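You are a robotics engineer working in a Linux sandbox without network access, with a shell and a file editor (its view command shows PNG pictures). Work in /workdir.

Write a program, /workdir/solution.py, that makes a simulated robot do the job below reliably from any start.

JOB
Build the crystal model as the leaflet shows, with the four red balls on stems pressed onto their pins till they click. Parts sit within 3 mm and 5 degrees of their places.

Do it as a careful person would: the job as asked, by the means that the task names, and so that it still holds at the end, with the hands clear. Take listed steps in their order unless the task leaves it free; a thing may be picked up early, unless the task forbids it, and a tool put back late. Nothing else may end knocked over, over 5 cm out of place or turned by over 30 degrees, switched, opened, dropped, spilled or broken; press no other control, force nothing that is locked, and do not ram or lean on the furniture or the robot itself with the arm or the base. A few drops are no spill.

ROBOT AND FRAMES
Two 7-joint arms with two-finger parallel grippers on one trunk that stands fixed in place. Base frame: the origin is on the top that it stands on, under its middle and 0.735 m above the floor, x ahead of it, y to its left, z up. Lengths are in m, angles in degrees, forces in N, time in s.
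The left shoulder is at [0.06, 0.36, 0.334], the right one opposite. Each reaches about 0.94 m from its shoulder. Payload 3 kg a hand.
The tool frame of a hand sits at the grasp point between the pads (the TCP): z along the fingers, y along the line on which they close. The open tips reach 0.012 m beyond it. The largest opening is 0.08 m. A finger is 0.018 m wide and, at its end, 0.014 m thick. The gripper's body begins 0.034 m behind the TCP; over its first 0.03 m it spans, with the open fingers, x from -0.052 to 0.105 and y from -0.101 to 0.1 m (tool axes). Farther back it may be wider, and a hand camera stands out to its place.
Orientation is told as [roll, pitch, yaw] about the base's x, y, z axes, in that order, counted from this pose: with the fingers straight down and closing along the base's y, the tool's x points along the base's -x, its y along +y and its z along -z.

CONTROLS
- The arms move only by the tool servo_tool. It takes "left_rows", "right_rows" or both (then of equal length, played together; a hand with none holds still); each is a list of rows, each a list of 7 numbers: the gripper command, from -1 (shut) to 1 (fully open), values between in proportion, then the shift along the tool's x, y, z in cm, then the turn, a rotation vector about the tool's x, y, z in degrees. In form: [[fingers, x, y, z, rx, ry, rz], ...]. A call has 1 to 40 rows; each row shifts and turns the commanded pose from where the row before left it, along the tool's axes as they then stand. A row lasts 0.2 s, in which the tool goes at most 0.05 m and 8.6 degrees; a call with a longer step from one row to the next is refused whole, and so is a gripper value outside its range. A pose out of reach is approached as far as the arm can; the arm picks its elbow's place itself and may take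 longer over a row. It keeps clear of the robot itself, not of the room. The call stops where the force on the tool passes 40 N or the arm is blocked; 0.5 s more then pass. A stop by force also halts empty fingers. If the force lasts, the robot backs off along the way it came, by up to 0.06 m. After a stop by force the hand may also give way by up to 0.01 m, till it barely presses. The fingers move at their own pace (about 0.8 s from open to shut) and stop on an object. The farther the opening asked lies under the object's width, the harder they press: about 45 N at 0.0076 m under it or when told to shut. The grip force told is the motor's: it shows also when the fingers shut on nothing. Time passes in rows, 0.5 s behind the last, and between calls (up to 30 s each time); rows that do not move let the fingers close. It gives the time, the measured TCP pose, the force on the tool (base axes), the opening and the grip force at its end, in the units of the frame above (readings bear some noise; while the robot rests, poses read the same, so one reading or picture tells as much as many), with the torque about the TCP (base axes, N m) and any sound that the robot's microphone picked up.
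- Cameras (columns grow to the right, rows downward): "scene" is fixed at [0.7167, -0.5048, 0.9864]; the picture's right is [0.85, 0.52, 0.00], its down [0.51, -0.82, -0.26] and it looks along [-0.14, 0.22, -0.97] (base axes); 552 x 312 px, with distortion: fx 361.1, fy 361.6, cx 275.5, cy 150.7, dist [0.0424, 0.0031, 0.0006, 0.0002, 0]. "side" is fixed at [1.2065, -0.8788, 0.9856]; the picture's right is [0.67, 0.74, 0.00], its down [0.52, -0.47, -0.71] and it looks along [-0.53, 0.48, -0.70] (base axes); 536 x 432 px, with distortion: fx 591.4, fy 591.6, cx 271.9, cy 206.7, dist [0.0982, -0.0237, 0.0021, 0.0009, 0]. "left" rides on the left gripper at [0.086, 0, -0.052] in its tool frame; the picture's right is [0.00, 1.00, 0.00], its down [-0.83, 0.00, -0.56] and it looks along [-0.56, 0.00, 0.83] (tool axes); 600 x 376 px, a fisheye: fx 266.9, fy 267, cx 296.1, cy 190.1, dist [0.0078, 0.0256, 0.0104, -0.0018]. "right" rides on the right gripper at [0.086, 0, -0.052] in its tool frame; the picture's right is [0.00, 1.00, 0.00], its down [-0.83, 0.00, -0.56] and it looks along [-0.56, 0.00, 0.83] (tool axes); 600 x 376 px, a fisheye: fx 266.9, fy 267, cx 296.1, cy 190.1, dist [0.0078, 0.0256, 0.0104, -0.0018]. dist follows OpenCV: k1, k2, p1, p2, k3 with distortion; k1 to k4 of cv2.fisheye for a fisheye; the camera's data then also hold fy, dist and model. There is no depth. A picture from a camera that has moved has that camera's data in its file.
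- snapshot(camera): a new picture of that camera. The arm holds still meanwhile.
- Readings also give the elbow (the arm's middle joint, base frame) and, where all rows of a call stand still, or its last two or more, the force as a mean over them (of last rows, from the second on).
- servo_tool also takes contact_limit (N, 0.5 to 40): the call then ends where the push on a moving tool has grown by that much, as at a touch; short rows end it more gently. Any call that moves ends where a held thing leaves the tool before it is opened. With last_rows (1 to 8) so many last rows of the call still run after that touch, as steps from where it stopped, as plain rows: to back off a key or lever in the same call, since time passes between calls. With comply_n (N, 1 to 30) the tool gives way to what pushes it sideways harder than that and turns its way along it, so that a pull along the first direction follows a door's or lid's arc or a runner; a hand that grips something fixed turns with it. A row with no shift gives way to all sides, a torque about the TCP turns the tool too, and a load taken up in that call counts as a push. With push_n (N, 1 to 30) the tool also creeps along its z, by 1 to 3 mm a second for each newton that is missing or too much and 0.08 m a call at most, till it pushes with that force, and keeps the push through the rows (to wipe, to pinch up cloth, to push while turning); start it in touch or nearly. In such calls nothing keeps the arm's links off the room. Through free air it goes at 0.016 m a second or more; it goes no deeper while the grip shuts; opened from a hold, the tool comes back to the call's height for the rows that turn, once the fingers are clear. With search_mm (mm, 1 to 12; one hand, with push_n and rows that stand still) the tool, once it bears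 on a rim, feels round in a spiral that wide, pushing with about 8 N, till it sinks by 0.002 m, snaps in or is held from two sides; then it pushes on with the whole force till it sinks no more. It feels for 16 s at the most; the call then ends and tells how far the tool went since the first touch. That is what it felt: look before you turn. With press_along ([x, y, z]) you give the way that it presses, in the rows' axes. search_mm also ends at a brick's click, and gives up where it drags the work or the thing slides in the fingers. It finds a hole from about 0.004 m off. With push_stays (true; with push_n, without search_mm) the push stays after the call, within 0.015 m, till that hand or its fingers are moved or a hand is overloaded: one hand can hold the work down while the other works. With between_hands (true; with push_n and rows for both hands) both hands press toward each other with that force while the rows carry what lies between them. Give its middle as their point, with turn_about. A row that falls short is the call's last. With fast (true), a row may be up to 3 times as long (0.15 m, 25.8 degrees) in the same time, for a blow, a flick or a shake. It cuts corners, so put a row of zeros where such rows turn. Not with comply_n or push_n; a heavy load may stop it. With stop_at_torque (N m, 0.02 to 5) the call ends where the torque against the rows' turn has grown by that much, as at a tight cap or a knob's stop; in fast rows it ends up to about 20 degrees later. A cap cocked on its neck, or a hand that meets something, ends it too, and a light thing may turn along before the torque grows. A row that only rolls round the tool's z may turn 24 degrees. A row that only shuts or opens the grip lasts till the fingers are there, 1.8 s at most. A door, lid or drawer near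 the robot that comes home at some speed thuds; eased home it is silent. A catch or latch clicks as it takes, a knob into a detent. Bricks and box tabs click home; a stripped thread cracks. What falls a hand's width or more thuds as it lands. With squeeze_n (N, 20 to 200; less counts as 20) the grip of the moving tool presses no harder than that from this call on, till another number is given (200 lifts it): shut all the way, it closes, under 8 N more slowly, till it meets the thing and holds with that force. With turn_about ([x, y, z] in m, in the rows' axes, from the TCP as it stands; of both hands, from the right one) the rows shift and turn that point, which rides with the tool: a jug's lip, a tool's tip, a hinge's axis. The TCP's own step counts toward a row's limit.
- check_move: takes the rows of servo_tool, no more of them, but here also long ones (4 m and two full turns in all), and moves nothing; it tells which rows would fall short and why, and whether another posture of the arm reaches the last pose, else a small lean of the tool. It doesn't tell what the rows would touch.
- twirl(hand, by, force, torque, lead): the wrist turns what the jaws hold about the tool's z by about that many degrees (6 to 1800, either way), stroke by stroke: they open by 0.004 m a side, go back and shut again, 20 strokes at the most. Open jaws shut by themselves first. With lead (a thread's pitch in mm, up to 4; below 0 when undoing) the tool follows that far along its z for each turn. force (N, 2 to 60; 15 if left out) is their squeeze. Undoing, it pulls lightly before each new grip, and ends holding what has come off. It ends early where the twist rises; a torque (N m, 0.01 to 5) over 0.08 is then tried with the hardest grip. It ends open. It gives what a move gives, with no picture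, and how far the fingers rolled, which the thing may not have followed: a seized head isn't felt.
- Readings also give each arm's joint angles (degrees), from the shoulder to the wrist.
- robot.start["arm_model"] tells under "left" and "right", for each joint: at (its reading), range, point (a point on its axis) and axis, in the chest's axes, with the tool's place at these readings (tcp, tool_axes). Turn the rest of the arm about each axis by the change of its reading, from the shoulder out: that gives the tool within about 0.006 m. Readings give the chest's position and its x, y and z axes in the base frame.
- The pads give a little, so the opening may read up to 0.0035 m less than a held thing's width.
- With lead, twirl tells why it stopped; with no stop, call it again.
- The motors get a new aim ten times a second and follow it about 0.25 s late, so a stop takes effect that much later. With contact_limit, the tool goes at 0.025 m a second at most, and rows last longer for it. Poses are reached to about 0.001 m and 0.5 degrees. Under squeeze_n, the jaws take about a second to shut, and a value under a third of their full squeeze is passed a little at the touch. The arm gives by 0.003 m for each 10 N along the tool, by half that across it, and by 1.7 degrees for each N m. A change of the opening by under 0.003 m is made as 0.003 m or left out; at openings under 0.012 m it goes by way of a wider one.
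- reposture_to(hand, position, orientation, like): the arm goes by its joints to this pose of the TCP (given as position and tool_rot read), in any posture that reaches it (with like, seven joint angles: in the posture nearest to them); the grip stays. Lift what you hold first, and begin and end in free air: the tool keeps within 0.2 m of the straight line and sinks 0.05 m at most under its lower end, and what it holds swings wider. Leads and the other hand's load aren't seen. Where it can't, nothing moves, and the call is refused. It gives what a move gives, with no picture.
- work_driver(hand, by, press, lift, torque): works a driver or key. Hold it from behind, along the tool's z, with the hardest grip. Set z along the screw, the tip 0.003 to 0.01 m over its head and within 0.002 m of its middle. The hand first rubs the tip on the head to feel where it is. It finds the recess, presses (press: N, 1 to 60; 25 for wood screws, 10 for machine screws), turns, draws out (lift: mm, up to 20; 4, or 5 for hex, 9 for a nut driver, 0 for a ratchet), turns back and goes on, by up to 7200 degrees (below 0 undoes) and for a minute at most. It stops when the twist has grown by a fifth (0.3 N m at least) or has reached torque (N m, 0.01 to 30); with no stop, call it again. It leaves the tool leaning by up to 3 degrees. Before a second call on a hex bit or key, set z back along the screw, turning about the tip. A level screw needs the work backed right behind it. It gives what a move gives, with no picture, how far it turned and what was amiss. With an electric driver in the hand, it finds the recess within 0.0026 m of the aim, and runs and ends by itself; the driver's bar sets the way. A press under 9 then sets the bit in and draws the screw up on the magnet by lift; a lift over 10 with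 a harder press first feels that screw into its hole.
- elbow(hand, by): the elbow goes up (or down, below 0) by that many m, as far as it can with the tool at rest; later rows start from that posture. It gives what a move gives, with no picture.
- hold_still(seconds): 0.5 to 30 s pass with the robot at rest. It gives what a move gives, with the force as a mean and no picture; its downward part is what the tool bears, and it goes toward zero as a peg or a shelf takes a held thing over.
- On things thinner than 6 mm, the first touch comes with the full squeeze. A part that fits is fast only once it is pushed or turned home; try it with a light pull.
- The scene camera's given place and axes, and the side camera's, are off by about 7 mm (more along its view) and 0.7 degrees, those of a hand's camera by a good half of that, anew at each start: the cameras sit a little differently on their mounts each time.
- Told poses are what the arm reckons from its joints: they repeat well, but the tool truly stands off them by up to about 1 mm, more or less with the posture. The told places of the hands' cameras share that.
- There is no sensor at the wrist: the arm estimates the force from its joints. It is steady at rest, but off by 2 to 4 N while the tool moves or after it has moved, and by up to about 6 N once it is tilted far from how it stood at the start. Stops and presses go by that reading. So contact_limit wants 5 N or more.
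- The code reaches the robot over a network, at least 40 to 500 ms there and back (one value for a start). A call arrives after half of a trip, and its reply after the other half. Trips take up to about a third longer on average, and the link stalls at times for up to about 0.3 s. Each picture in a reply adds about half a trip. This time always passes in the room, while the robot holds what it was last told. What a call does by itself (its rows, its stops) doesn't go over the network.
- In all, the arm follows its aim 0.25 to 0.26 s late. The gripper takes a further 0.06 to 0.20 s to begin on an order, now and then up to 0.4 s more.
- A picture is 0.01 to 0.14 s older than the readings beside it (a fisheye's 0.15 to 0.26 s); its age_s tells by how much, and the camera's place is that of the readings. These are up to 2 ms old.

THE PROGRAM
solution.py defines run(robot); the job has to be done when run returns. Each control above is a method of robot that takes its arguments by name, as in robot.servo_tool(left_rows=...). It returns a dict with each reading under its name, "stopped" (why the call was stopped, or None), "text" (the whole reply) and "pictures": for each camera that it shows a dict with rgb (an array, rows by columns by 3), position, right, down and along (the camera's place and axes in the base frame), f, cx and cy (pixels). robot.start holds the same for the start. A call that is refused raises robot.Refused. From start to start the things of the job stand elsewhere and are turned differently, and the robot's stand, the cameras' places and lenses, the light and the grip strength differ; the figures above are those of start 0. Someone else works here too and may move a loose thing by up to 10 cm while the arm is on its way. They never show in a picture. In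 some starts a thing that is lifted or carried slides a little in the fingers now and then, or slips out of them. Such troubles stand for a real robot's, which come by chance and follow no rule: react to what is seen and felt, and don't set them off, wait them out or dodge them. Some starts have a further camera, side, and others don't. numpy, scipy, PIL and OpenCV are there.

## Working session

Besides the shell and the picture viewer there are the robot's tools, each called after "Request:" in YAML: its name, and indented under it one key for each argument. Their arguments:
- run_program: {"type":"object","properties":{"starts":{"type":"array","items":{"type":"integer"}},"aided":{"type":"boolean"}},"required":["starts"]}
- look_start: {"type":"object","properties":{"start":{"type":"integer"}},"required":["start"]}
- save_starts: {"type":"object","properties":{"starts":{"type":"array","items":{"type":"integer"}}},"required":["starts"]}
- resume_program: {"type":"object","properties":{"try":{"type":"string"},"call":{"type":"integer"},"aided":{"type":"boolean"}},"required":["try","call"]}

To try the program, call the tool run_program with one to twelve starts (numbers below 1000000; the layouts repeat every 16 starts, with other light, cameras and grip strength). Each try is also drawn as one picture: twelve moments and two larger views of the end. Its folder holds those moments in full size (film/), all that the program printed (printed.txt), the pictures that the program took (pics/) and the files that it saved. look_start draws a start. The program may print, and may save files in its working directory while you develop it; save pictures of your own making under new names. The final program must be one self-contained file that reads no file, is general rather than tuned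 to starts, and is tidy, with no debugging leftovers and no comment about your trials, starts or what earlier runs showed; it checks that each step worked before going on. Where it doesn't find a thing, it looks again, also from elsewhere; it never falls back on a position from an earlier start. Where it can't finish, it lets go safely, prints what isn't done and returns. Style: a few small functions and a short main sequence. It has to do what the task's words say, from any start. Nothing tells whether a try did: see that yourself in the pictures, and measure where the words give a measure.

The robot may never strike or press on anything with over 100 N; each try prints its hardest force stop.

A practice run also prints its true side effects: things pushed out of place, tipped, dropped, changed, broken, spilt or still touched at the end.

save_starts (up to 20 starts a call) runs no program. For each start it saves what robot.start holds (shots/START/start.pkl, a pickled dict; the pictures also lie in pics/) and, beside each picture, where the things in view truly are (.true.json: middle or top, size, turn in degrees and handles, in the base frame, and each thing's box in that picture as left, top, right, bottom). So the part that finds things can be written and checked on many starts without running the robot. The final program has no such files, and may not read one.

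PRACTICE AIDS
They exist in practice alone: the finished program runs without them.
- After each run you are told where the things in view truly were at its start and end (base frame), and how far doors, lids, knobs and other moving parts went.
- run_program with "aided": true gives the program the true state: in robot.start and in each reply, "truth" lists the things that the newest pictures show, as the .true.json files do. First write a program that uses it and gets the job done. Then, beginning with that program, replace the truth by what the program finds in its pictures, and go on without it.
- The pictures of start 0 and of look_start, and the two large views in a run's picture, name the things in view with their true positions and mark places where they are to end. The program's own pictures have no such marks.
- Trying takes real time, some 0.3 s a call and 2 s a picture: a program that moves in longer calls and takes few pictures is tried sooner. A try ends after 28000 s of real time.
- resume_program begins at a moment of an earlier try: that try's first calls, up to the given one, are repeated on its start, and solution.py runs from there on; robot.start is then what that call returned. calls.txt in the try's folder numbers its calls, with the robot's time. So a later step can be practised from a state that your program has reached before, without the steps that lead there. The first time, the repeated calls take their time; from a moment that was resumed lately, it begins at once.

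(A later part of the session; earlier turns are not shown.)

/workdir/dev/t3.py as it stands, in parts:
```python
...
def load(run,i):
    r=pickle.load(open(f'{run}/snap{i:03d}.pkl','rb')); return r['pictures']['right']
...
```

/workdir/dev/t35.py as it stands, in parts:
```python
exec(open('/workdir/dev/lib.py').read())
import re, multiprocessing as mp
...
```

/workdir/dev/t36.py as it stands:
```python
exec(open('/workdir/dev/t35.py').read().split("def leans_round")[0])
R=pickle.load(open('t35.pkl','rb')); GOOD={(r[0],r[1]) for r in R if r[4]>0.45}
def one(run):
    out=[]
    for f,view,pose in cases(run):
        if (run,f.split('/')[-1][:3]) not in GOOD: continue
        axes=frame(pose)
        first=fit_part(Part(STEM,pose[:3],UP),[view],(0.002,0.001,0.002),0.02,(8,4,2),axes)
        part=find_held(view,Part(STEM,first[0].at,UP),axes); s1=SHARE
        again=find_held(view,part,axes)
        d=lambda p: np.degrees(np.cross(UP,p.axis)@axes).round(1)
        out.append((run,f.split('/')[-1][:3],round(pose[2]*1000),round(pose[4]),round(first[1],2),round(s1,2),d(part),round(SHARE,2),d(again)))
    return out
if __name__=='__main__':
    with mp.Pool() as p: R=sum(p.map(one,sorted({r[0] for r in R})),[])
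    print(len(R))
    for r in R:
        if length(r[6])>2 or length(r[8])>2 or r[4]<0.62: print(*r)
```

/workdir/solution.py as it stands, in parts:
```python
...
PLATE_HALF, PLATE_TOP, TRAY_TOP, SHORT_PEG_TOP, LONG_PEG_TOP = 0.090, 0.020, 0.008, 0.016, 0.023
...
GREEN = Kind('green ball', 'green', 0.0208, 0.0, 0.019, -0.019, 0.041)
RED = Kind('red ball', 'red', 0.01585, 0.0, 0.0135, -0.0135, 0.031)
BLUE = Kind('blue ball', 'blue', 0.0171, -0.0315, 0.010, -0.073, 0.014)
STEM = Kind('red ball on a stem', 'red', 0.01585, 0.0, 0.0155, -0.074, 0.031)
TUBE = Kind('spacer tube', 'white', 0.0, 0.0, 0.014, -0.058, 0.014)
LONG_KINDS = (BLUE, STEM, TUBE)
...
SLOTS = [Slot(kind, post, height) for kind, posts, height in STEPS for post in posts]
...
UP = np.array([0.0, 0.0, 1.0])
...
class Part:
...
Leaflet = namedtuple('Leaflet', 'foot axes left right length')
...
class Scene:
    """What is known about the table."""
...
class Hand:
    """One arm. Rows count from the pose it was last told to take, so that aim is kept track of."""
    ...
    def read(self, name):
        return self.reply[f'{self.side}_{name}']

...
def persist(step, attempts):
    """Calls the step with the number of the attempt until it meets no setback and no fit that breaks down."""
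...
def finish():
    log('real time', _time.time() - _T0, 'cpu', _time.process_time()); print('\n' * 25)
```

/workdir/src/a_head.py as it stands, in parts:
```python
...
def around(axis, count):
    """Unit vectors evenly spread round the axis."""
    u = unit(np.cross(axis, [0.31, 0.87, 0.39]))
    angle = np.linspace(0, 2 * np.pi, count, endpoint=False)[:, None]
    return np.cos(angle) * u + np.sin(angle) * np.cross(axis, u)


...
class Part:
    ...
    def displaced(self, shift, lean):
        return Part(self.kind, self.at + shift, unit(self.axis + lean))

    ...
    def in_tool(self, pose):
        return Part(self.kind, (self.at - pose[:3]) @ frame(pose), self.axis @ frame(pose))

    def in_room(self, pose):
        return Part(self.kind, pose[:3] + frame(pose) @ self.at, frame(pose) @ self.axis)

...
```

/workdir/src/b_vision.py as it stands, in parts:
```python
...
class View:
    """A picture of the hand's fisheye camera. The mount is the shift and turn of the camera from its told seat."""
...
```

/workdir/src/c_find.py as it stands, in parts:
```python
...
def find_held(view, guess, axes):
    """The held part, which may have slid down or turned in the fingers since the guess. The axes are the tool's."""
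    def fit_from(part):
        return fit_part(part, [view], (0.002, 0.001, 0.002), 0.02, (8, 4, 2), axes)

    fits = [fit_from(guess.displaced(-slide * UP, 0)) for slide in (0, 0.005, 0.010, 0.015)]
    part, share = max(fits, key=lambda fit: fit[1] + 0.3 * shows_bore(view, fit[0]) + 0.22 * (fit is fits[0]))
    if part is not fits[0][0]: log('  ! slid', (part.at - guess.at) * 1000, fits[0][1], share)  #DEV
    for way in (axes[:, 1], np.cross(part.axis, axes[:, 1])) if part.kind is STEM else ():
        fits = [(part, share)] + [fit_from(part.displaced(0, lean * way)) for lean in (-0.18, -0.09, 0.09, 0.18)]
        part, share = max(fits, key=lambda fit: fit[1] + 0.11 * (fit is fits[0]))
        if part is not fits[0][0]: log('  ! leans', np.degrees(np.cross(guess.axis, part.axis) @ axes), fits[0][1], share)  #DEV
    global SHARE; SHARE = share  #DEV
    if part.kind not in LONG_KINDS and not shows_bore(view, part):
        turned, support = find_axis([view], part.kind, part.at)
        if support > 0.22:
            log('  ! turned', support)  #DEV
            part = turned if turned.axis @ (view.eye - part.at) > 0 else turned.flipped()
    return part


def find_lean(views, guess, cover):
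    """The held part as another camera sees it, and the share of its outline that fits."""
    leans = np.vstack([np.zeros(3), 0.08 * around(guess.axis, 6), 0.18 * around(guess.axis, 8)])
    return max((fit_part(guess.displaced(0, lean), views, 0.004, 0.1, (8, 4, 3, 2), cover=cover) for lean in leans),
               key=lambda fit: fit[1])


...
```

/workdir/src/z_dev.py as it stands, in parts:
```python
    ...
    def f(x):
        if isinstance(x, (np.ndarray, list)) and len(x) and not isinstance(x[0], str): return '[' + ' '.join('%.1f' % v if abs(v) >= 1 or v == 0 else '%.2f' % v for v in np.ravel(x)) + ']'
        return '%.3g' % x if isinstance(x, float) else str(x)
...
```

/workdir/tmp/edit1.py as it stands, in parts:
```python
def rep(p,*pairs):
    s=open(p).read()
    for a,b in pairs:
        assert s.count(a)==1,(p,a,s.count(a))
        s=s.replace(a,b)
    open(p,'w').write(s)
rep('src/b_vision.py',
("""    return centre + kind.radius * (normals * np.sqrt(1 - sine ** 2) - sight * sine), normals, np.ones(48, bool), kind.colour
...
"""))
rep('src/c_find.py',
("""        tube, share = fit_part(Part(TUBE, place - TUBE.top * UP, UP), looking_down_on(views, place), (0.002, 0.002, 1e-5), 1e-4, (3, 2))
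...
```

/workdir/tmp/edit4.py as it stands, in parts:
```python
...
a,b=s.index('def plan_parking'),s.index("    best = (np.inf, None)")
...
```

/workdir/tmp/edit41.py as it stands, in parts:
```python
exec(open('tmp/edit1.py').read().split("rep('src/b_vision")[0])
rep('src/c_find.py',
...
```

```bash
cd /workdir; cat dev/build.py; sed -n '168,176p' runs/027_start135/calls.txt; sed -n '282,288p' runs/027_start136/calls.txt; cat > dev/resume_stem.py <<'E'
import sys,re,pickle,numpy as np,subprocess
run,n=sys.argv[1],int(sys.argv[2])
subprocess.run(['python3','dev/build.py'])
P,L,pp=pickle.load(open(f'runs/{run}/scene.pkl','rb'))
log=open(f'runs/{run}/log.txt').read()
m=re.search(r'calib \d+ \d+ \[(.*?)\] \[(.*?)\]',log)
mount=np.r_[np.array(m[1].split(),float)/1000,np.radians(np.array(m[2].split(),float))]
blocks=log.split('\n== ')[1:n+2]
taken=[np.array(re.findall(r'  plan [a-z ]+\[(.*?)\]',b)[-1 if i<n else 0].split(),float)/1000 for i,b in enumerate(blocks)]
gone={int(np.argmin([np.linalg.norm(a-t) for _,a in pp])) for t in taken}
print(len(gone))
open('solution.py','a').write(f'''

def run(robot):
    K = {{k.name: k for k in (GREEN, RED, BLUE, STEM, TUBE)}}
    pp = {[(k,a.tolist()) for k,a in pp]}
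    hand = Hand(robot, 'right', helper=Hand(robot, 'left')); hand.mount = np.array({mount.tolist()})
    scene = Scene(np.array({P.tolist()}), Leaflet(np.array({L[0].tolist()}), np.array({L[1].tolist()}), {float(L[2])}, {float(L[3])}, {float(L[4])}),
        [Part(K[k], np.array(a), UP) for i, (k, a) in enumerate(pp) if i not in {gone}],
        np.array([(*a[:2], LONG_PEG_TOP if K[k] in LONG_KINDS else SHORT_PEG_TOP) for k, a in pp]), SLOTS[:{n}])
    hand.opening, hand.grip = 0, Part(STEM, np.zeros(3), np.array([0, 0, -1.0]))
    for slot in SLOTS[{n}:{n}+1]:
        log('==', len(scene.built), slot.kind.name, slot.post, 't', hand.reply['t'])
        persist(partial(fill, hand, scene, slot), 10)
    finish()
''')
E
python3 dev/resume_stem.py 027_start135 6
```

```text
import glob,sys,re
final=len(sys.argv)>1 and sys.argv[1]=='final'
s=''.join(open(f).read() for f in sorted(glob.glob('/workdir/src/*.py')) if not(final and 'z_dev' in f))
if final: s=''.join(l for l in s.splitlines(True) if '#DEV' not in l).rstrip()+'\n'
open('/workdir/solution.py','w').write(s); compile(s,'solution.py','exec'); print(len(s.splitlines()),'lines')
168 310.3 s servo_tool
169 311.9 s servo_tool
170 313.5 s servo_tool
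171 317.3 s servo_tool
172 318.7 s servo_tool
173 321.4 s servo_tool
174 321.4 s snapshot
175 324.0 s servo_tool
176 331.0 s servo_tool
282 542.7 s servo_tool
283 544.3 s servo_tool
284 545.9 s servo_tool
285 547.5 s servo_tool
286 549.0 s servo_tool
287 550.6 s servo_tool
288 552.2 s servo_tool
1439 lines
7
```

```bash
cd /workdir; awk '$2>255 && $2<312' runs/027_start135/calls.txt | tr '\n' ';'; echo; ls runs/027_start135/pics | grep png | awk -F_ '$1>150 && $1<215' | tr '\n' ' '; echo; awk '$2>452 && $2<500' runs/027_start136/calls.txt | tr '\n' ';'; head -3 runs/027_start135/calls.txt
```

```text
140 256.6 s servo_tool;141 258.2 s servo_tool;142 260.2 s servo_tool;143 261.4 s servo_tool;144 261.5 s snapshot;145 266.5 s servo_tool;146 266.6 s snapshot;147 269.3 s servo_tool;148 276.3 s servo_tool;149 276.4 s snapshot;150 279.1 s servo_tool;151 280.9 s servo_tool;152 282.5 s servo_tool;153 284.2 s servo_tool;154 285.8 s servo_tool;155 287.4 s servo_tool;156 289.2 s servo_tool;157 290.8 s servo_tool;158 292.4 s servo_tool;159 296.1 s servo_tool;160 297.8 s servo_tool;161 297.8 s snapshot;162 300.5 s servo_tool;163 302.3 s servo_tool;164 303.9 s servo_tool;165 305.5 s servo_tool;166 307.1 s servo_tool;167 308.7 s servo_tool;168 310.3 s servo_tool;169 311.9 s servo_tool;
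153_right.png 156_right.png 161_right.png 166_right.png 172_right.png 175_right.png 178_right.png 192_right.png 206_right.png 210_right.png 
233 452.1 s servo_tool;234 452.3 s snapshot;235 456.5 s servo_tool;236 457.4 s reposture_to;237 457.5 s check_move;238 459.1 s servo_tool;239 459.2 s snapshot;240 460.4 s servo_tool;241 462.8 s servo_tool;242 464.1 s servo_tool;243 466.1 s servo_tool;244 467.3 s servo_tool;245 467.3 s snapshot;246 471.7 s servo_tool;247 471.8 s snapshot;248 474.3 s servo_tool;249 481.3 s servo_tool;250 481.4 s snapshot;251 483.9 s servo_tool;252 485.7 s servo_tool;253 487.3 s servo_tool;254 488.8 s servo_tool;255 490.4 s servo_tool;256 491.9 s servo_tool;257 493.5 s servo_tool;258 495.1 s servo_tool;259 496.6 s servo_tool;260 498.2 s servo_tool;1 3.6 s servo_tool
2 6.2 s servo_tool
3 7.4 s reposture_to
```

Request:
resume_program:
  try: "027_start135"
  call: 145

```text
start 135: the program ran to its end; ended at 296 s after 16 calls; force stops 0; side effects: none; picture: runs/028_start135/film.png
truly, at the start (base frame, m): strontium ball middle [0.72, -0.294, 0.027], turned -2.0 degrees; spacer tube middle [0.168, -0.322, 0.044], turned -6.0 degrees; strontium ball middle [0.723, -0.222, 0.027], turned -2.0 degrees; strontium ball middle [0.792, -0.296, 0.027], turned -2.0 degrees; spacer tube middle [0.217, -0.326, 0.044], turned -6.0 degrees; strontium ball middle [0.795, -0.224, 0.027], turned -2.0 degrees; strontium ball middle [0.864, -0.298, 0.027], turned -2.0 degrees; spacer tube middle [0.315, -0.336, 0.044], turned -6.0 degrees; strontium ball middle [0.867, -0.226, 0.027], turned -2.0 degrees; strontium ball middle [0.936, -0.301, 0.027], turned -2.0 degrees; spacer tube middle [0.363, -0.34, 0.044], turned -6.0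 degrees; strontium ball middle [0.939, -0.229, 0.027], turned -2.0 degrees; oxygen ball middle [0.725, -0.15, 0.022], turned -2.0 degrees; oxygen ball middle [0.797, -0.152, 0.022], turned -2.0 degrees; titanium ball middle [0.266, -0.331, 0.049], turned -6.0 degrees; oxygen stem middle [0.179, -0.242, 0.053], turned 84.0 degrees
truly, at the end (base frame, m): strontium ball middle [0.495, -0.184, 0.041], turned 6.0 degrees; spacer tube middle [0.168, -0.322, 0.044], turned -5.0 degrees; strontium ball middle [0.606, -0.184, 0.041], turned 16.0 degrees; strontium ball middle [0.495, -0.295, 0.041], turned 5.0 degrees; spacer tube middle [0.217, -0.326, 0.044], turned -5.0 degrees; strontium ball middle [0.605, -0.295, 0.041], turned 19.0 degrees; strontium ball middle [0.864, -0.298, 0.027], turned -2.0 degrees; spacer tube middle [0.314, -0.336, 0.044], turned -5.0 degrees; strontium ball middle [0.867, -0.226, 0.027], turned -2.0 degrees; strontium ball middle [0.936, -0.301, 0.027], turned -2.0 degrees; spacer tube middle [0.363, -0.34, 0.044], turned -5.0 degrees; strontium ball middle [0.939, -0.229, 0.027], turned -2.0 degrees; oxygen ball middle [0.55, -0.239, 0.041], turned -3.0 degrees; oxygen ball middle [0.797, -0.152, 0.022], turned -2.0 degrees; titanium ball middle [0.55, -0.24, 0.096], turned 60.0 degrees; oxygen stem middle [0.179, -0.242, 0.053], turned 84.0 degrees
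```

```bash
cd /workdir; cut -c1-170 runs/028_start135/log.txt; python3 dev/resume_stem.py 027_start136 7
```

```text
== 6 red ball on a stem Post(x=0.0, y=0.055, tip=0.034) t 266
  setting 2.85 45 0.096
  ! leans [-7.4 0.14 0.00] 0.59 0.843
    grip [0.50 0.04 2.0] axis [-7.4 0.14 0.0] share 0.843 gap 28.7
      #1 grip
    plate [0.28 -0.07] 0.0785 share 0.939
    miss [0.76 0.10 2.4] [-0.06 -0.24 -7.5]
    grip [0.46 -0.06 2.0] axis [-0.11 -0.08 0.01] share 0.867 gap 28.7
      #2 grip
    plate [-0.39 0.03] -0.0475 share 0.902
    miss [-0.79 -0.23 0.15] [0.05 0.05 0.13]
    grip [0.87 -0.07 1.7] axis [0.30 0.05 -0.01] share 0.807 gap 28.7
      #3 grip
    plate [0.06 0.38] -0.126 share 0.922
    miss [-0.57 1.7 0.24] [0.05 0.00 0.43]
    down to 98 of 96 [-0.60 -0.30 2.2]
    press 97.1 99.5 [-2.0 -0.90 7.3] None
    press 95.1 99.4 [-3.5 -1.6 12.0] None
    move [550.1 -183.5 93.1] [45.0 -0.10 -7.3] miss [0.54 0.04 5.2] [-0.04 -0.10 -0.12] None snap [-3.3 -2.1 14.1] [16.6 18.6 3.1 134.7 -18.4 24.5 -8.8]
    press 93.1 98.3 [-3.3 -2.1 14.1] snap
    filled 0.88
real time 295 cpu 4.52
1439 lines
7
```

Request:
resume_program:
  try: "027_start136"
  call: 249

```text
start 136: the program ran to its end; ended at 512 s after 17 calls; force stops 0; side effects: none; picture: runs/029_start136/film.png
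truly, at the start (base frame, m): strontium ball middle [0.722, -0.36, 0.027], turned 11.0 degrees; spacer tube middle [0.219, -0.245, 0.044], turned 6.0 degrees; strontium ball middle [0.708, -0.29, 0.027], turned 11.0 degrees; strontium ball middle [0.792, -0.346, 0.027], turned 11.0 degrees; spacer tube middle [0.268, -0.241, 0.044], turned 6.0 degrees; strontium ball middle [0.778, -0.276, 0.027], turned 11.0 degrees; strontium ball middle [0.863, -0.332, 0.027], turned 11.0 degrees; spacer tube middle [0.365, -0.231, 0.044], turned 6.0 degrees; strontium ball middle [0.849, -0.262, 0.027], turned 11.0 degrees; strontium ball middle [0.934, -0.318, 0.027], turned 11.0 degrees; spacer tube middle [0.414, -0.227, 0.044], turned 6.0 degrees; strontium ball middle [0.919, -0.247, 0.027], turned 11.0 degrees; oxygen ball middle [0.694, -0.219, 0.022], turned 11.0 degrees; oxygen ball middle [0.764, -0.205, 0.022], turned 11.0 degrees; titanium ball middle [0.316, -0.236, 0.049], turned 6.0 degrees; oxygen stem middle [0.214, -0.166, 0.053], turned 96.0 degrees
truly, at the end (base frame, m): strontium ball middle [0.495, -0.185, 0.041], turned 25.0 degrees; spacer tube middle [0.219, -0.245, 0.044], turned 6.0 degrees; strontium ball middle [0.604, -0.295, 0.041], turned 53.0 degrees; strontium ball middle [0.496, -0.295, 0.041], turned 24.0 degrees; spacer tube middle [0.268, -0.241, 0.044], turned 6.0 degrees; strontium ball middle [0.606, -0.185, 0.041], turned 20.0 degrees; strontium ball middle [0.863, -0.332, 0.027], turned 11.0 degrees; spacer tube middle [0.365, -0.231, 0.044], turned 6.0 degrees; strontium ball middle [0.849, -0.262, 0.027], turned 11.0 degrees; strontium ball middle [0.934, -0.318, 0.027], turned 11.0 degrees; spacer tube middle [0.414, -0.227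, 0.044], turned 6.0 degrees; strontium ball middle [0.92, -0.247, 0.027], turned 11.0 degrees; oxygen ball middle [0.551, -0.24, 0.041], turned -31.0 degrees; oxygen ball middle [0.764, -0.205, 0.022], turned 11.0 degrees; titanium ball middle [0.55, -0.24, 0.096], turned 25.0 degrees; oxygen stem middle [0.214, -0.166, 0.053], turned 96.0 degrees
```

```bash
cd /workdir; cut -c1-170 runs/029_start136/log.txt
```

```text
== 7 red ball on a stem Post(x=-0.055, y=0.0, tip=0.034) t 481
  setting 2.85 45 0.096
  ! leans [-7.1 0.12 0.00] 0.446 0.759
    grip [-0.34 -0.25 2.3] axis [-7.1 0.12 0.0] share 0.759 gap 29
      #1 grip
    plate [0.06 -0.03] -0.0115 share 0.935
    miss [-0.68 -0.23 2.0] [-0.00 -0.02 -6.8]
    grip [-0.42 -0.01 2.2] axis [-0.02 0.14 -0.02] share 0.819 gap 29
      #2 grip
    plate [-0.15 0.19] -0.0103 share 0.923
    miss [-0.41 -0.36 -0.38] [0.08 -0.37 -0.12]
    grip [-0.07 -0.41 2.3] axis [-0.13 -0.19 0.02] share 0.843 gap 29
      #3 grip
    plate [0.39 0.01] -0.11 share 0.688
    miss [-0.25 0.20 0.03] [0.13 0.23 -0.06]
    down to 97.6 of 96 [0.90 0.20 3.2]
    press 97.5 99.7 [-0.40 -0.50 8.1] None
    press 95.5 99.6 [-1.6 -1.0 13.0] None
    press 93.5 99.3 [-1.0 -1.0 16.3] None
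    move [495.2 -239.9 91.5] [45.1 -0.04 -7.2] miss [0.58 0.75 7.0] [0.21 -0.27 -0.02] None snap [-3.4 -1.1 17.7] [23.9 10.7 -8.4 148.5 -15.1 17.7 -15.4]
    press 91.5 98.5 [-3.4 -1.1 17.7] snap
    filled 0.973
real time 657 cpu 4.25
```

```bash
cd /workdir; cat > tmp/edit42.py <<'E'
exec(open('tmp/edit1.py').read().split("rep('src/b_vision")[0])
rep('src/c_find.py',
("""    for way in (axes[:, 1], np.cross(part.axis, axes[:, 1])) if part.kind is STEM else ():
        fits = [(part, share)] + [fit_from(part.displaced(0, lean * way)) for lean in (-0.18, -0.09, 0.09, 0.18)]
        part, share = max(fits, key=lambda fit: fit[1] + 0.11 * (fit is fits[0]))
        if part is not fits[0][0]: log('  ! leans', np.degrees(np.cross(guess.axis, part.axis) @ axes), fits[0][1], share)  #DEV
""","""    for way, steps in ((axes[:, 1], 5), (np.cross(part.axis, axes[:, 1]), 1)):
        if part.kind is STEM and share < 0.8:
            leans = [0.09 * step * way for step in range(-steps, steps + 1) if step]
            fits = [(part, share)] + [fit_from(part.displaced(0, lean)) for lean in leans]
            part, share = max(fits, key=lambda fit: fit[1] + 0.11 * (fit is fits[0]))
            if part is not fits[0][0]: log('  ! leans', np.degrees(np.cross(guess.axis, part.axis) @ axes), fits[0][1], share)  #DEV
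"""),
("""    leans = np.vstack([np.zeros(3), 0.08 * around(guess.axis, 6), 0.18 * around(guess.axis, 8)])
""","""    leans = np.vstack([size * around(guess.axis, count) for size, count in ((0, 1), (0.08, 6), (0.18, 8), (0.3, 12))])
"""))
E
python3 tmp/edit42.py; time python3 dev/t36.py; cat > dev/t37.py <<'E'
exec(open('/workdir/dev/lib.py').read())
import multiprocessing as mp
K={k.name:k for k in(GREEN,RED,BLUE,STEM,TUBE)}
def one(f):
    P,pose,k,at,axis,cover=pickle.load(open(f,'rb'))
    views=[View(p,np.zeros(6)) for p in P]; g=Part(K[k],at,axis)
    part,share=find_lean(views,g.in_room(pose),cover)
    n=f[-7:-4]; L=open(os.path.dirname(f)+'/log.txt').read().split('\n')
    old=[L[i-3] for i,l in enumerate(L) if l.strip()==f'#{int(n)} side']
    return f.split('/')[3],k,np.degrees(np.cross(axis,part.in_tool(pose).axis)).round(1),round(share,2),old[0][old[0].index('axis'):]
if __name__=='__main__':
    with mp.Pool() as p:
        for r in p.map(one,sorted(glob.glob('/workdir/runs/0*/side*.pkl'))): print(*r)
E
time python3 dev/t37.py
```

```text
311
014_start57 210 264 0 0.92 0.92 [3.6 0.1 0. ] 0.88 [3.8 0.1 0. ]
024_start125 176 117 0 0.58 0.61 [-0.   0.3  0. ] 0.64 [-0.1  0.4  0. ]
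027_start135 175 264 -1 0.48 0.83 [-7.5 -0.5  0.1] 0.8 [-7.6 -0.6  0.1]
027_start135 178 119 0 0.5 0.67 [-6.8 -0.4  0. ] 0.71 [-7.2 -0.1  0.1]
027_start135 192 118 0 0.52 0.65 [-8.8 -0.3  0. ] 0.65 [-9.   0.4  0. ]
027_start135 206 265 0 0.6 0.83 [-10.7   4.8   0.1] 0.85 [-10.7   4.8   0.1]
027_start135 210 118 0 0.55 0.56 [-0.1 -0.5 -0. ] 0.66 [22.3 -0.1  0. ]
027_start135 224 117 1 0.51 0.65 [-10.7  -0.1  -0.1] 0.64 [-10.7   0.2  -0.1]
027_start135 239 264 2 0.52 0.6 [ 0.3 -0.1  0. ] 0.6 [0.5 0.  0. ]
027_start135 242 118 2 0.51 0.52 [ 0.3 -0.1  0. ] 0.5 [ 0.4 -0.1  0. ]
027_start135 256 116 2 0.58 0.63 [-0.3 -0.  -0. ] 0.62 [-0.4  0.1 -0. ]
027_start135 259 117 2 0.49 0.57 [-0.4 -0.3 -0. ] 0.56 [-0.5 -0.6 -0. ]
027_start136 286 117 0 0.57 0.86 [-7.3  0.2  0. ] 0.83 [-7.1  0.1  0. ]
027_start136 300 117 0 0.53 0.73 [-12.6   2.   -0.1] 0.87 [-12.4   3.   -0. ]
027_start136 314 262 0 0.59 0.59 [-0.3 -1.2  0. ] 0.6 [-0.3 -1.5  0. ]
027_start136 317 115 1 0.51 0.5 [-0.7 -0.7 -0. ] 0.51 [-0.9 -0.8 -0. ]
027_start136 330 113 2 0.45 0.61 [-17.3  -0.4  -0.6] 0.59 [-16.8  -0.2  -0.5]
027_start138 171 264 0 0.87 0.88 [-2.5  0.3 -0. ] 0.84 [-2.6  0.4 -0. ]
real	3m57.686s
user	7m47.849s
sys	0m0.881s
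multiprocessing.pool.RemoteTraceback: 
"""
Traceback (most recent call last):
  File "/workdir/dev/t37.py", line 10, in one
    return f.split('/')[3],k,np.degrees(np.cross(axis,part.in_tool(pose).axis)).round(1),round(share,2),old[0][old[0].index('axis'):]
                                                                                                               ~~~~~~~~~~~~^^^^^^^^
ValueError: substring not found
"""

The above exception was the direct cause of the following exception:

Traceback (most recent call last):
  File "/workdir/dev/t37.py", line 13, in <module>
    for r in p.map(one,sorted(glob.glob('/workdir/runs/0*/side*.pkl'))): print(*r)
             ~~~~~^^^^^^^^^^^^^^^^^^^^^^^^^^^^^^^^^^^^^^^^^^^^^^^^^^^^^
ValueError: substring not found

real	1m36.003s
user	2m54.330s
sys	0m0.247s
```

```bash
cd /workdir && ls && wc -l src/*.py && cat dev/t37.py && cat dev/t36.py
```

```text
dev
old
pics
runs
shots
solution.py
src
start0
tmp
  164 src/a_head.py
  217 src/b_vision.py
  317 src/c_find.py
  290 src/d_plan.py
  119 src/e_hand.py
  315 src/f_job.py
   19 src/z_dev.py
 1441 total
exec(open('/workdir/dev/lib.py').read())
import multiprocessing as mp
K={k.name:k for k in(GREEN,RED,BLUE,STEM,TUBE)}
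def one(f):
    P,pose,k,at,axis,cover=pickle.load(open(f,'rb'))
    views=[View(p,np.zeros(6)) for p in P]; g=Part(K[k],at,axis)
    part,share=find_lean(views,g.in_room(pose),cover)
    n=f[-7:-4]; L=open(os.path.dirname(f)+'/log.txt').read().split('\n')
    old=[L[i-3] for i,l in enumerate(L) if l.strip()==f'#{int(n)} side']
    return f.split('/')[3],k,np.degrees(np.cross(axis,part.in_tool(pose).axis)).round(1),round(share,2),old[0][old[0].index('axis'):]
if __name__=='__main__':
    with mp.Pool() as p:
        for r in p.map(one,sorted(glob.glob('/workdir/runs/0*/side*.pkl'))): print(*r)
exec(open('/workdir/dev/t35.py').read().split("def leans_round")[0])
R=pickle.load(open('t35.pkl','rb')); GOOD={(r[0],r[1]) for r in R if r[4]>0.45}
def one(run):
    out=[]
    for f,view,pose in cases(run):
        if (run,f.split('/')[-1][:3]) not in GOOD: continue
        axes=frame(pose)
        first=fit_part(Part(STEM,pose[:3],UP),[view],(0.002,0.001,0.002),0.02,(8,4,2),axes)
        part=find_held(view,Part(STEM,first[0].at,UP),axes); s1=SHARE
        again=find_held(view,part,axes)
        d=lambda p: np.degrees(np.cross(UP,p.axis)@axes).round(1)
        out.append((run,f.split('/')[-1][:3],round(pose[2]*1000),round(pose[4]),round(first[1],2),round(s1,2),d(part),round(SHARE,2),d(again)))
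    return out
if __name__=='__main__':
    with mp.Pool() as p: R=sum(p.map(one,sorted({r[0] for r in R})),[])
    print(len(R))
    for r in R:
        if length(r[6])>2 or length(r[8])>2 or r[4]<0.62: print(*r)
```

```bash
cd /workdir && cat src/a_head.py src/b_vision.py
```

```text
"""Builds the crystal model of the leaflet with the right arm, guided by that hand's camera.

Lengths are in metres. A tool pose is (x, y, z, yaw, tilt, roll), in degrees: the hand, pointing down, is tilted
about the line on which its fingers close, then rolled, then turned by the yaw.
"""
import heapq
import itertools
from collections import namedtuple
from dataclasses import dataclass, field, replace
from functools import partial

import cv2
import numpy as np
from scipy import ndimage
from scipy.optimize import least_squares
from scipy.spatial.transform import Rotation

# ---------------------------------------------------------------- the kit

PLATE_HALF, PLATE_TOP, TRAY_TOP, SHORT_PEG_TOP, LONG_PEG_TOP = 0.090, 0.020, 0.008, 0.016, 0.023
ROD_RADIUS, TUBE_RADIUS, STALK_RADIUS, BORE_RADIUS = 0.003, 0.00695, 0.0066, 0.004

# A part's origin is where it is gripped. Its ball's centre, its top and its foot count from there along its axis.
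Kind = namedtuple('Kind', 'name colour radius centre top foot width')
GREEN = Kind('green ball', 'green', 0.0208, 0.0, 0.019, -0.019, 0.041)
RED = Kind('red ball', 'red', 0.01585, 0.0, 0.0135, -0.0135, 0.031)
BLUE = Kind('blue ball', 'blue', 0.0171, -0.0315, 0.010, -0.073, 0.014)
STEM = Kind('red ball on a stem', 'red', 0.01585, 0.0, 0.0155, -0.074, 0.031)
TUBE = Kind('spacer tube', 'white', 0.0, 0.0, 0.014, -0.058, 0.014)
LONG_KINDS = (BLUE, STEM, TUBE)

# A post is a rod or pin of the base plate: its place on the plate and the height of its tip.
Post = namedtuple('Post', 'x y tip')
CENTRE = [Post(0.0, 0.0, 0.1645)]
CORNERS = [Post(0.055 * x, 0.055 * y, 0.170) for x, y in ((-1, 1), (1, 1), (-1, -1), (1, -1))]
PINS = [Post(0.055 * x, 0.055 * y, 0.034) for x, y in ((0, 1), (-1, 0), (1, 0), (0, -1))]

# The leaflet's steps, in order: which part goes on which post, and the height at which its origin ends.
# The top ball that stands in the forearm's way to the far tray goes on last.
Slot = namedtuple('Slot', 'kind post height')
STEPS = [(RED, CENTRE, 0.041), (GREEN, CORNERS, 0.041), (BLUE, CENTRE, 0.1275), (STEM, PINS, 0.096),
         (TUBE, CORNERS, 0.118), (RED, CENTRE, 0.151), (GREEN, CORNERS[::2] + CORNERS[::-2], 0.151)]
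SLOTS = [Slot(kind, post, height) for kind, posts, height in STEPS for post in posts]


class Setback(Exception):
    """A step did not go as planned."""


# ---------------------------------------------------------------- geometry

UP = np.array([0.0, 0.0, 1.0])
DOWN = np.diag([-1.0, 1.0, -1.0])


def length(v):
    return np.linalg.norm(v, axis=-1)


def unit(v):
    return v / (length(v)[..., None] + 1e-12)


def around(axis, count):
    """Unit vectors evenly spread round the axis."""
    u = unit(np.cross(axis, [0.31, 0.87, 0.39]))
    angle = np.linspace(0, 2 * np.pi, count, endpoint=False)[:, None]
    return np.cos(angle) * u + np.sin(angle) * np.cross(axis, u)


def all_ways(count):
    """Unit vectors evenly spread over the sphere."""
    z, angle = np.linspace(-1, 1, count), np.arange(count) * np.pi * (3 - np.sqrt(5))
    return np.c_[np.sqrt(1 - z ** 2) * np.cos(angle), np.sqrt(1 - z ** 2) * np.sin(angle), z]


def on_plate(plate, x, y, z):
    """Base-frame points for coordinates on the plate, whose pose is (x, y, angle in radians)."""
    c, s = np.cos(plate[2]), np.sin(plate[2])
    return np.stack(np.broadcast_arrays(plate[0] + c * x - s * y, plate[1] + s * x + c * y, z), -1)


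def wrapped(yaw, near=55):
    """The yaw within half a turn of another one, by default of the middle of the wrist's range."""
    return (yaw - near + 180) % 360 + near - 180


def turn_of(pose):
    return Rotation.from_euler('yxz', pose[[4, 5, 3]], degrees=True)


def pose_of(place, turn, near=55):
    x, y, z = turn.as_matrix().T
    yaw, tilt, roll = np.degrees(np.arctan2([-y[0], -x[2], y[2]], [y[1], z[2], length(y[:2])]))
    return np.r_[place, wrapped(yaw, near), tilt, roll]


def frame(pose):
    """The tool's axes, as columns."""
    return turn_of(pose).as_matrix() @ DOWN


def at_height(pose, z):
    return np.r_[pose[:2], z, pose[3:]]


def waypoints(poses, step, turn):
    """Poses along the straight pieces between the given ones, no more than a step and a turn apart."""
    way = [poses[0]]
    for goal in poses[1:]:
        change = goal - way[-1]
        count = int(max(length(change[:3]) / step, abs(change[3:]).sum() / turn)) + 1
        way.extend(np.linspace(way[-1], goal, count + 1)[1:])
    return way


@dataclass(eq=False)
class Part:
    kind: Kind
    at: np.ndarray
    axis: np.ndarray

    @property
    def standing(self):
        return self.axis[2] == 1

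    def point(self, height):
        return self.at + np.multiply.outer(height, self.axis)

    def middle(self):
        return self.point((self.kind.top + self.kind.foot) / 2)

    def displaced(self, shift, lean):
        return Part(self.kind, self.at + shift, unit(self.axis + lean))

    def flipped(self):
        """The same part, described from its other end."""
        return Part(self.kind, self.point(self.kind.top + self.kind.foot), -self.axis)

    def in_tool(self, pose):
        return Part(self.kind, (self.at - pose[:3]) @ frame(pose), self.axis @ frame(pose))

    def in_room(self, pose):
        return Part(self.kind, pose[:3] + frame(pose) @ self.at, frame(pose) @ self.axis)

    def spheres(self):
        """Rows of centre and radius that fill the part."""
        kind = self.kind
        shaft = self.point(np.linspace(kind.foot + TUBE_RADIUS, kind.top - TUBE_RADIUS, 12))
        return np.vstack([sized(shaft, TUBE_RADIUS), sized(self.point(kind.centre), kind.radius)])

    def lowest(self):
        return (self.spheres() @ [0, 0, 1, -1]).min()

    def overlaps(self, other):
        mine, theirs = self.spheres(), other.spheres()
        return (length(mine[:, None, :3] - theirs[:, :3]) < 0.6 * (mine[:, 3:] + theirs[:, 3])).any()


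def sized(points, radius):
    points = np.reshape(points, (-1, 3))
    return np.c_[points, np.broadcast_to(radius, len(points))]


# ---------------------------------------------------------------- pictures and outline fitting

# Channel mixes that are high inside a thing and low outside it. White parts have none: any edge counts.
CONTRAST = {'green': (-0.5, 1, -0.5), 'red': (1, -1.6, 0.6), 'blue': (-0.5, -0.5, 1), 'dark': (-0.3, -0.4, -0.3)}
# Channel mixes that tell a bore or a shaft from what lies beside it.
SHADES = {'dark': (-0.5, -0.5, 0), 'blue': (-0.5, -0.5, 1), 'white': (0, 0, 1)}
# How far a part that rests on something may be from where it was seen before.
LEVEL_SHIFT = (0.003, 0.003, 1e-4)


class View:
    """A picture of the hand's fisheye camera. The mount is the shift and turn of the camera from its told seat."""

    def __init__(self, picture, mount):
        self.picture = picture
        self.rgb = picture['rgb'].astype(np.float32)
        self.light = 255 * (self.rgb / 255) ** 1.4
        self.focal = np.array([picture['f'], picture['fy']])
        self.middle = np.array([picture['cx'], picture['cy']])
        self.told = Rotation.from_matrix(np.array([picture[k] for k in ('right', 'down', 'along')]).T).as_matrix()
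        self.seat(mount)

    def seat(self, mount):
        self.eye = self.picture['position'] + self.told @ mount[:3]
        self.axes = self.told @ Rotation.from_rotvec(mount[3:]).as_matrix()

    def stretch(self, angle):
        return np.polyval([*self.picture['dist'][::-1], 1], angle ** 2)

    def pixel(self, points):
        local = (points - self.eye) @ self.axes
        angle = np.minimum(np.arctan2(length(local[..., :2]), local[..., 2]), 1.5)[..., None]
        return self.middle + self.focal * unit(local[..., :2]) * angle * self.stretch(angle)

    def ray(self, pixels):
        flat = (pixels - self.middle) / self.focal
        angle = radius = length(flat)[..., None]
        for _ in range(8):
            angle = radius / self.stretch(angle)
        return np.concatenate([unit(flat) * np.sin(angle), np.cos(angle)], -1) @ self.axes.T

    def shows(self, pixels):
        """Whether pixels lie in the lens's circle and above the strip that the gripper's body covers."""
        rows, columns = self.rgb.shape[:2]
        inside = (pixels > 3).all(-1) & (pixels < [columns - 4, rows - 14]).all(-1)
        return inside & (length((pixels - self.middle) / self.focal) < 1.1)

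    def mask(self, colour):
        r, g, b = np.moveaxis(cv2.GaussianBlur(self.rgb, (0, 0), 0.6), -1, 0)
        return {'green': (g > 1.3 * r + 4) & (g > 1.15 * b + 4),
                'red': (r > 1.6 * g + 8) & (r > 1.5 * b) & (g < 1.5 * b + 12),
                'blue': (b > 1.3 * g + 6) & (b > 1.5 * r)}[colour]


def sample(image, pixels):
    if image.ndim == 3:
        return np.stack([sample(image[..., k], pixels) for k in range(3)], -1)
    return ndimage.map_coordinates(image, [pixels[..., 1], pixels[..., 0]], order=1, mode='nearest')


# An outline is a list of pieces: points, outward normals, which of the points can be seen, and the colour inside.

def ball_outline(kind, centre, eye):
    sight = unit(centre - eye)
    normals = around(sight, 48)
    sine = min(kind.radius / length(centre - eye), 0.9)
    points = centre + kind.radius * (normals * np.sqrt(1 - sine ** 2) - sight * sine)
    return points, normals, np.ones(48, bool), kind.colour


def shaft_outline(spine, radius, eye, colour='white'):
    axis = unit(spine[1] - spine[0])
    side = np.cross(axis, spine[0] - eye)
    sine = min(radius / (length(side) + 1e-9), 0.9)
    inward, outward = sine * np.cross(axis, unit(side)), np.sqrt(1 - sine ** 2) * unit(side)
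    normals = np.repeat([inward + outward, inward - outward], len(spine), axis=0)
    return np.vstack([spine, spine]) + radius * normals, normals, np.full(len(normals), sine < 0.7), colour


def end_outline(part, height, eye):
    """The half of a shaft's rim that stands against the background."""
    normals = around(part.axis, 24)
    points = part.point(height) + TUBE_RADIUS * normals
    facing = np.sign(height) * (eye - points) @ part.axis > 0
    near = (unit(eye - points) * normals).sum(1) > 0
    return points, normals, facing != near, 'blue' if part.kind is BLUE else 'white'


def bore_outline(part, height, eye):
    normals = around(part.axis, 16)
    points = part.point(height) + BORE_RADIUS * normals
    return points, normals, np.sign(height) * unit(eye - points) @ part.axis > 0.3, 'dark'


def part_outline(part, eye):
    kind, centre = part.kind, part.point(part.kind.centre)
    if kind is STEM:
        stalk = part.point(np.linspace(kind.foot + 0.002, -0.02, 12))
        pieces = [shaft_outline(stalk, STALK_RADIUS, eye), end_outline(part, kind.foot, eye)]
    else:
        pieces = [bore_outline(part, kind.top, eye), bore_outline(part, kind.foot, eye)]
    if kind in (TUBE, BLUE):
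        shaft = part.point(np.linspace(kind.foot + 0.002, kind.top - 0.002, 12))
        pieces += [shaft_outline(shaft, TUBE_RADIUS, eye, kind.colour),
                   end_outline(part, kind.top, eye), end_outline(part, kind.foot, eye)]
    if kind is TUBE:
        return pieces
    for points, _, seen, colour in pieces:
        sight = unit(points - eye)
        behind = (((points - centre) * sight).sum(1) > 0) | (colour == kind.colour)
        seen &= ~(behind & (length(np.cross(centre - eye, sight)) < kind.radius))
    return pieces + [ball_outline(kind, centre, eye)]


def plate_outline(plate, eye):
    """The plate's upper edges, where they stand against the table, and its rods."""
    pieces = []
    run = np.linspace(-0.92, 0.92, 32) * PLATE_HALF
    for x, y in ((1, 0), (0, 1), (-1, 0), (0, -1)):
        normal = on_plate((0, 0, plate[2]), x, y, 0.0)
        seen = (eye[:2] - plate[:2]) @ normal[:2] < PLATE_HALF
        points = on_plate(plate, x * PLATE_HALF + y * run, y * PLATE_HALF + x * run, PLATE_TOP)
        pieces.append((points, np.tile(normal, (32, 1)), np.full(32, seen), 'dark'))
    for post in CENTRE + CORNERS:
        spine = on_plate(plate, post.x, post.y, np.linspace(0.05, post.tip - 0.003, 14))
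        pieces.append(shaft_outline(spine, ROD_RADIUS, eye))
    return pieces


def unhidden(outline, eye, spheres):
    """The outline less the points that lie in or behind the spheres."""
    for points, _, seen, _ in outline:
        sights, towards = unit(points - eye), spheres[:, :3] - eye
        nearest = np.clip(sights @ towards.T, 0, length(points - eye)[:, None])
        seen &= (length(towards - nearest[..., None] * sights[:, None]) > spheres[:, 3] + 0.001).all(1)
    return outline


def edge_profiles(view, piece, reach):
    """Edge strength along the picture normals of an outline piece, out to `reach` pixels either way."""
    points, normals, seen, colour = piece
    pixels = view.pixel(points)
    ways = unit(view.pixel(points + 1e-4 * normals) - pixels)
    steps = np.arange(-reach - 1.25, reach + 1.3, 0.5)
    colours = sample(view.light, pixels[:, None] + ways[:, None] * steps[:, None])
    change = colours[:, :-3] - colours[:, 3:]
    strength = change @ CONTRAST[colour] if colour in CONTRAST and reach > 2 else length(change) * 0.6
    return pixels, ways, seen & view.shows(pixels), strength / (colours.mean((1, 2))[:, None] + 45)


def find_edges(view, outline, reach):
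    """For each outline point: the nearest strong edge, its normal, whether there is one, and whether it is in view."""
    found = []
    for piece in outline:
        pixels, ways, seen, strength = edge_profiles(view, piece, reach)
        offsets = (np.arange(strength.shape[1]) - (strength.shape[1] - 1) / 2) * 0.5
        best = (strength * (1 - 0.4 * (offsets / reach) ** 2))[:, 1:-1].argmax(1) + 1
        left, peak, right = (strength[np.arange(len(best)), best + k] for k in (-1, 0, 1))
        shift = offsets[best] + 0.25 * np.clip((right - left) / np.maximum(2 * peak - left - right, 1e-6), -2, 2)
        sharp = (peak > 0.045) & (peak > 0.97 * np.maximum(left, right))
        found.append((pixels + ways * shift[:, None], ways, seen & sharp, seen))
    return [np.concatenate(column) for column in zip(*found)]


def edge_errors(view, outline, edges):
    targets, ways, found, _ = edges
    return ((view.pixel(np.concatenate([piece[0] for piece in outline])) - targets) * ways).sum(1)[found]


def fit_outline(outline_of, start, spread, views, reaches, cover=np.zeros((0, 4))):
    """Moves the parameters until the outline lies on the pictures' edges. Gives them and the share that does."""
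    values = np.array(start, float)
    for reach in reaches:
        edges = [find_edges(view, unhidden(outline_of(values, view.eye), view.eye, cover), reach) for view in views]

        def errors(x):
            return [edge_errors(view, outline_of(x, view.eye), e) for view, e in zip(views, edges)]

        def costs(x):
            pixels = np.concatenate(errors(x))
            return np.r_[pixels / (1 + (4 * pixels / reach) ** 2) ** 0.45, (x - start) / spread]

        values = least_squares(costs, values, x_scale=spread, max_nfev=12).x
    close = sum((abs(error) < 1).sum() for error in errors(values))
    return values, close / max(sum(e[3].sum() for e in edges), 24)


def fit_part(part, views, shift, lean, reaches, axes=np.eye(3), **options):
    """The part where the pictures show it. Shift (along the axes) and lean tell how far it may be from the guess."""
    u, v = around(part.axis, 4)[:2]

    def posed(x):
        return part.displaced(axes @ x[:3], x[3] * u + x[4] * v)

    start, spread = np.zeros(5), np.r_[np.broadcast_to(shift, 3), lean, lean]
    values, share = fit_outline(lambda x, eye: part_outline(posed(x), eye), start, spread, views, reaches, **options)
    return posed(values), share


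def fit_ball(kind, centre, views, reaches):
    return fit_outline(lambda x, eye: [ball_outline(kind, x, eye)], centre, np.full(3, 0.03), views, reaches)


def fit_plate(plate, views, reaches, **options):
    return fit_outline(plate_outline, plate, np.array([0.002, 0.002, 0.01]), views, reaches, **options)


def fit_nearby(fit_from):
    """A fit from where the thing is expected or, if that one is poor, the best from some places round it."""
    best = fit_from(np.zeros(3))
    for shift in 0.004 * around(UP, 6) if best[1] < 0.6 else []:
        other = fit_from(shift)
        if other[1] > best[1] + 0.1: log('  ! nearby', best[1], other[1])  #DEV
        best = other if other[1] > best[1] + 0.1 else best
    return best
```

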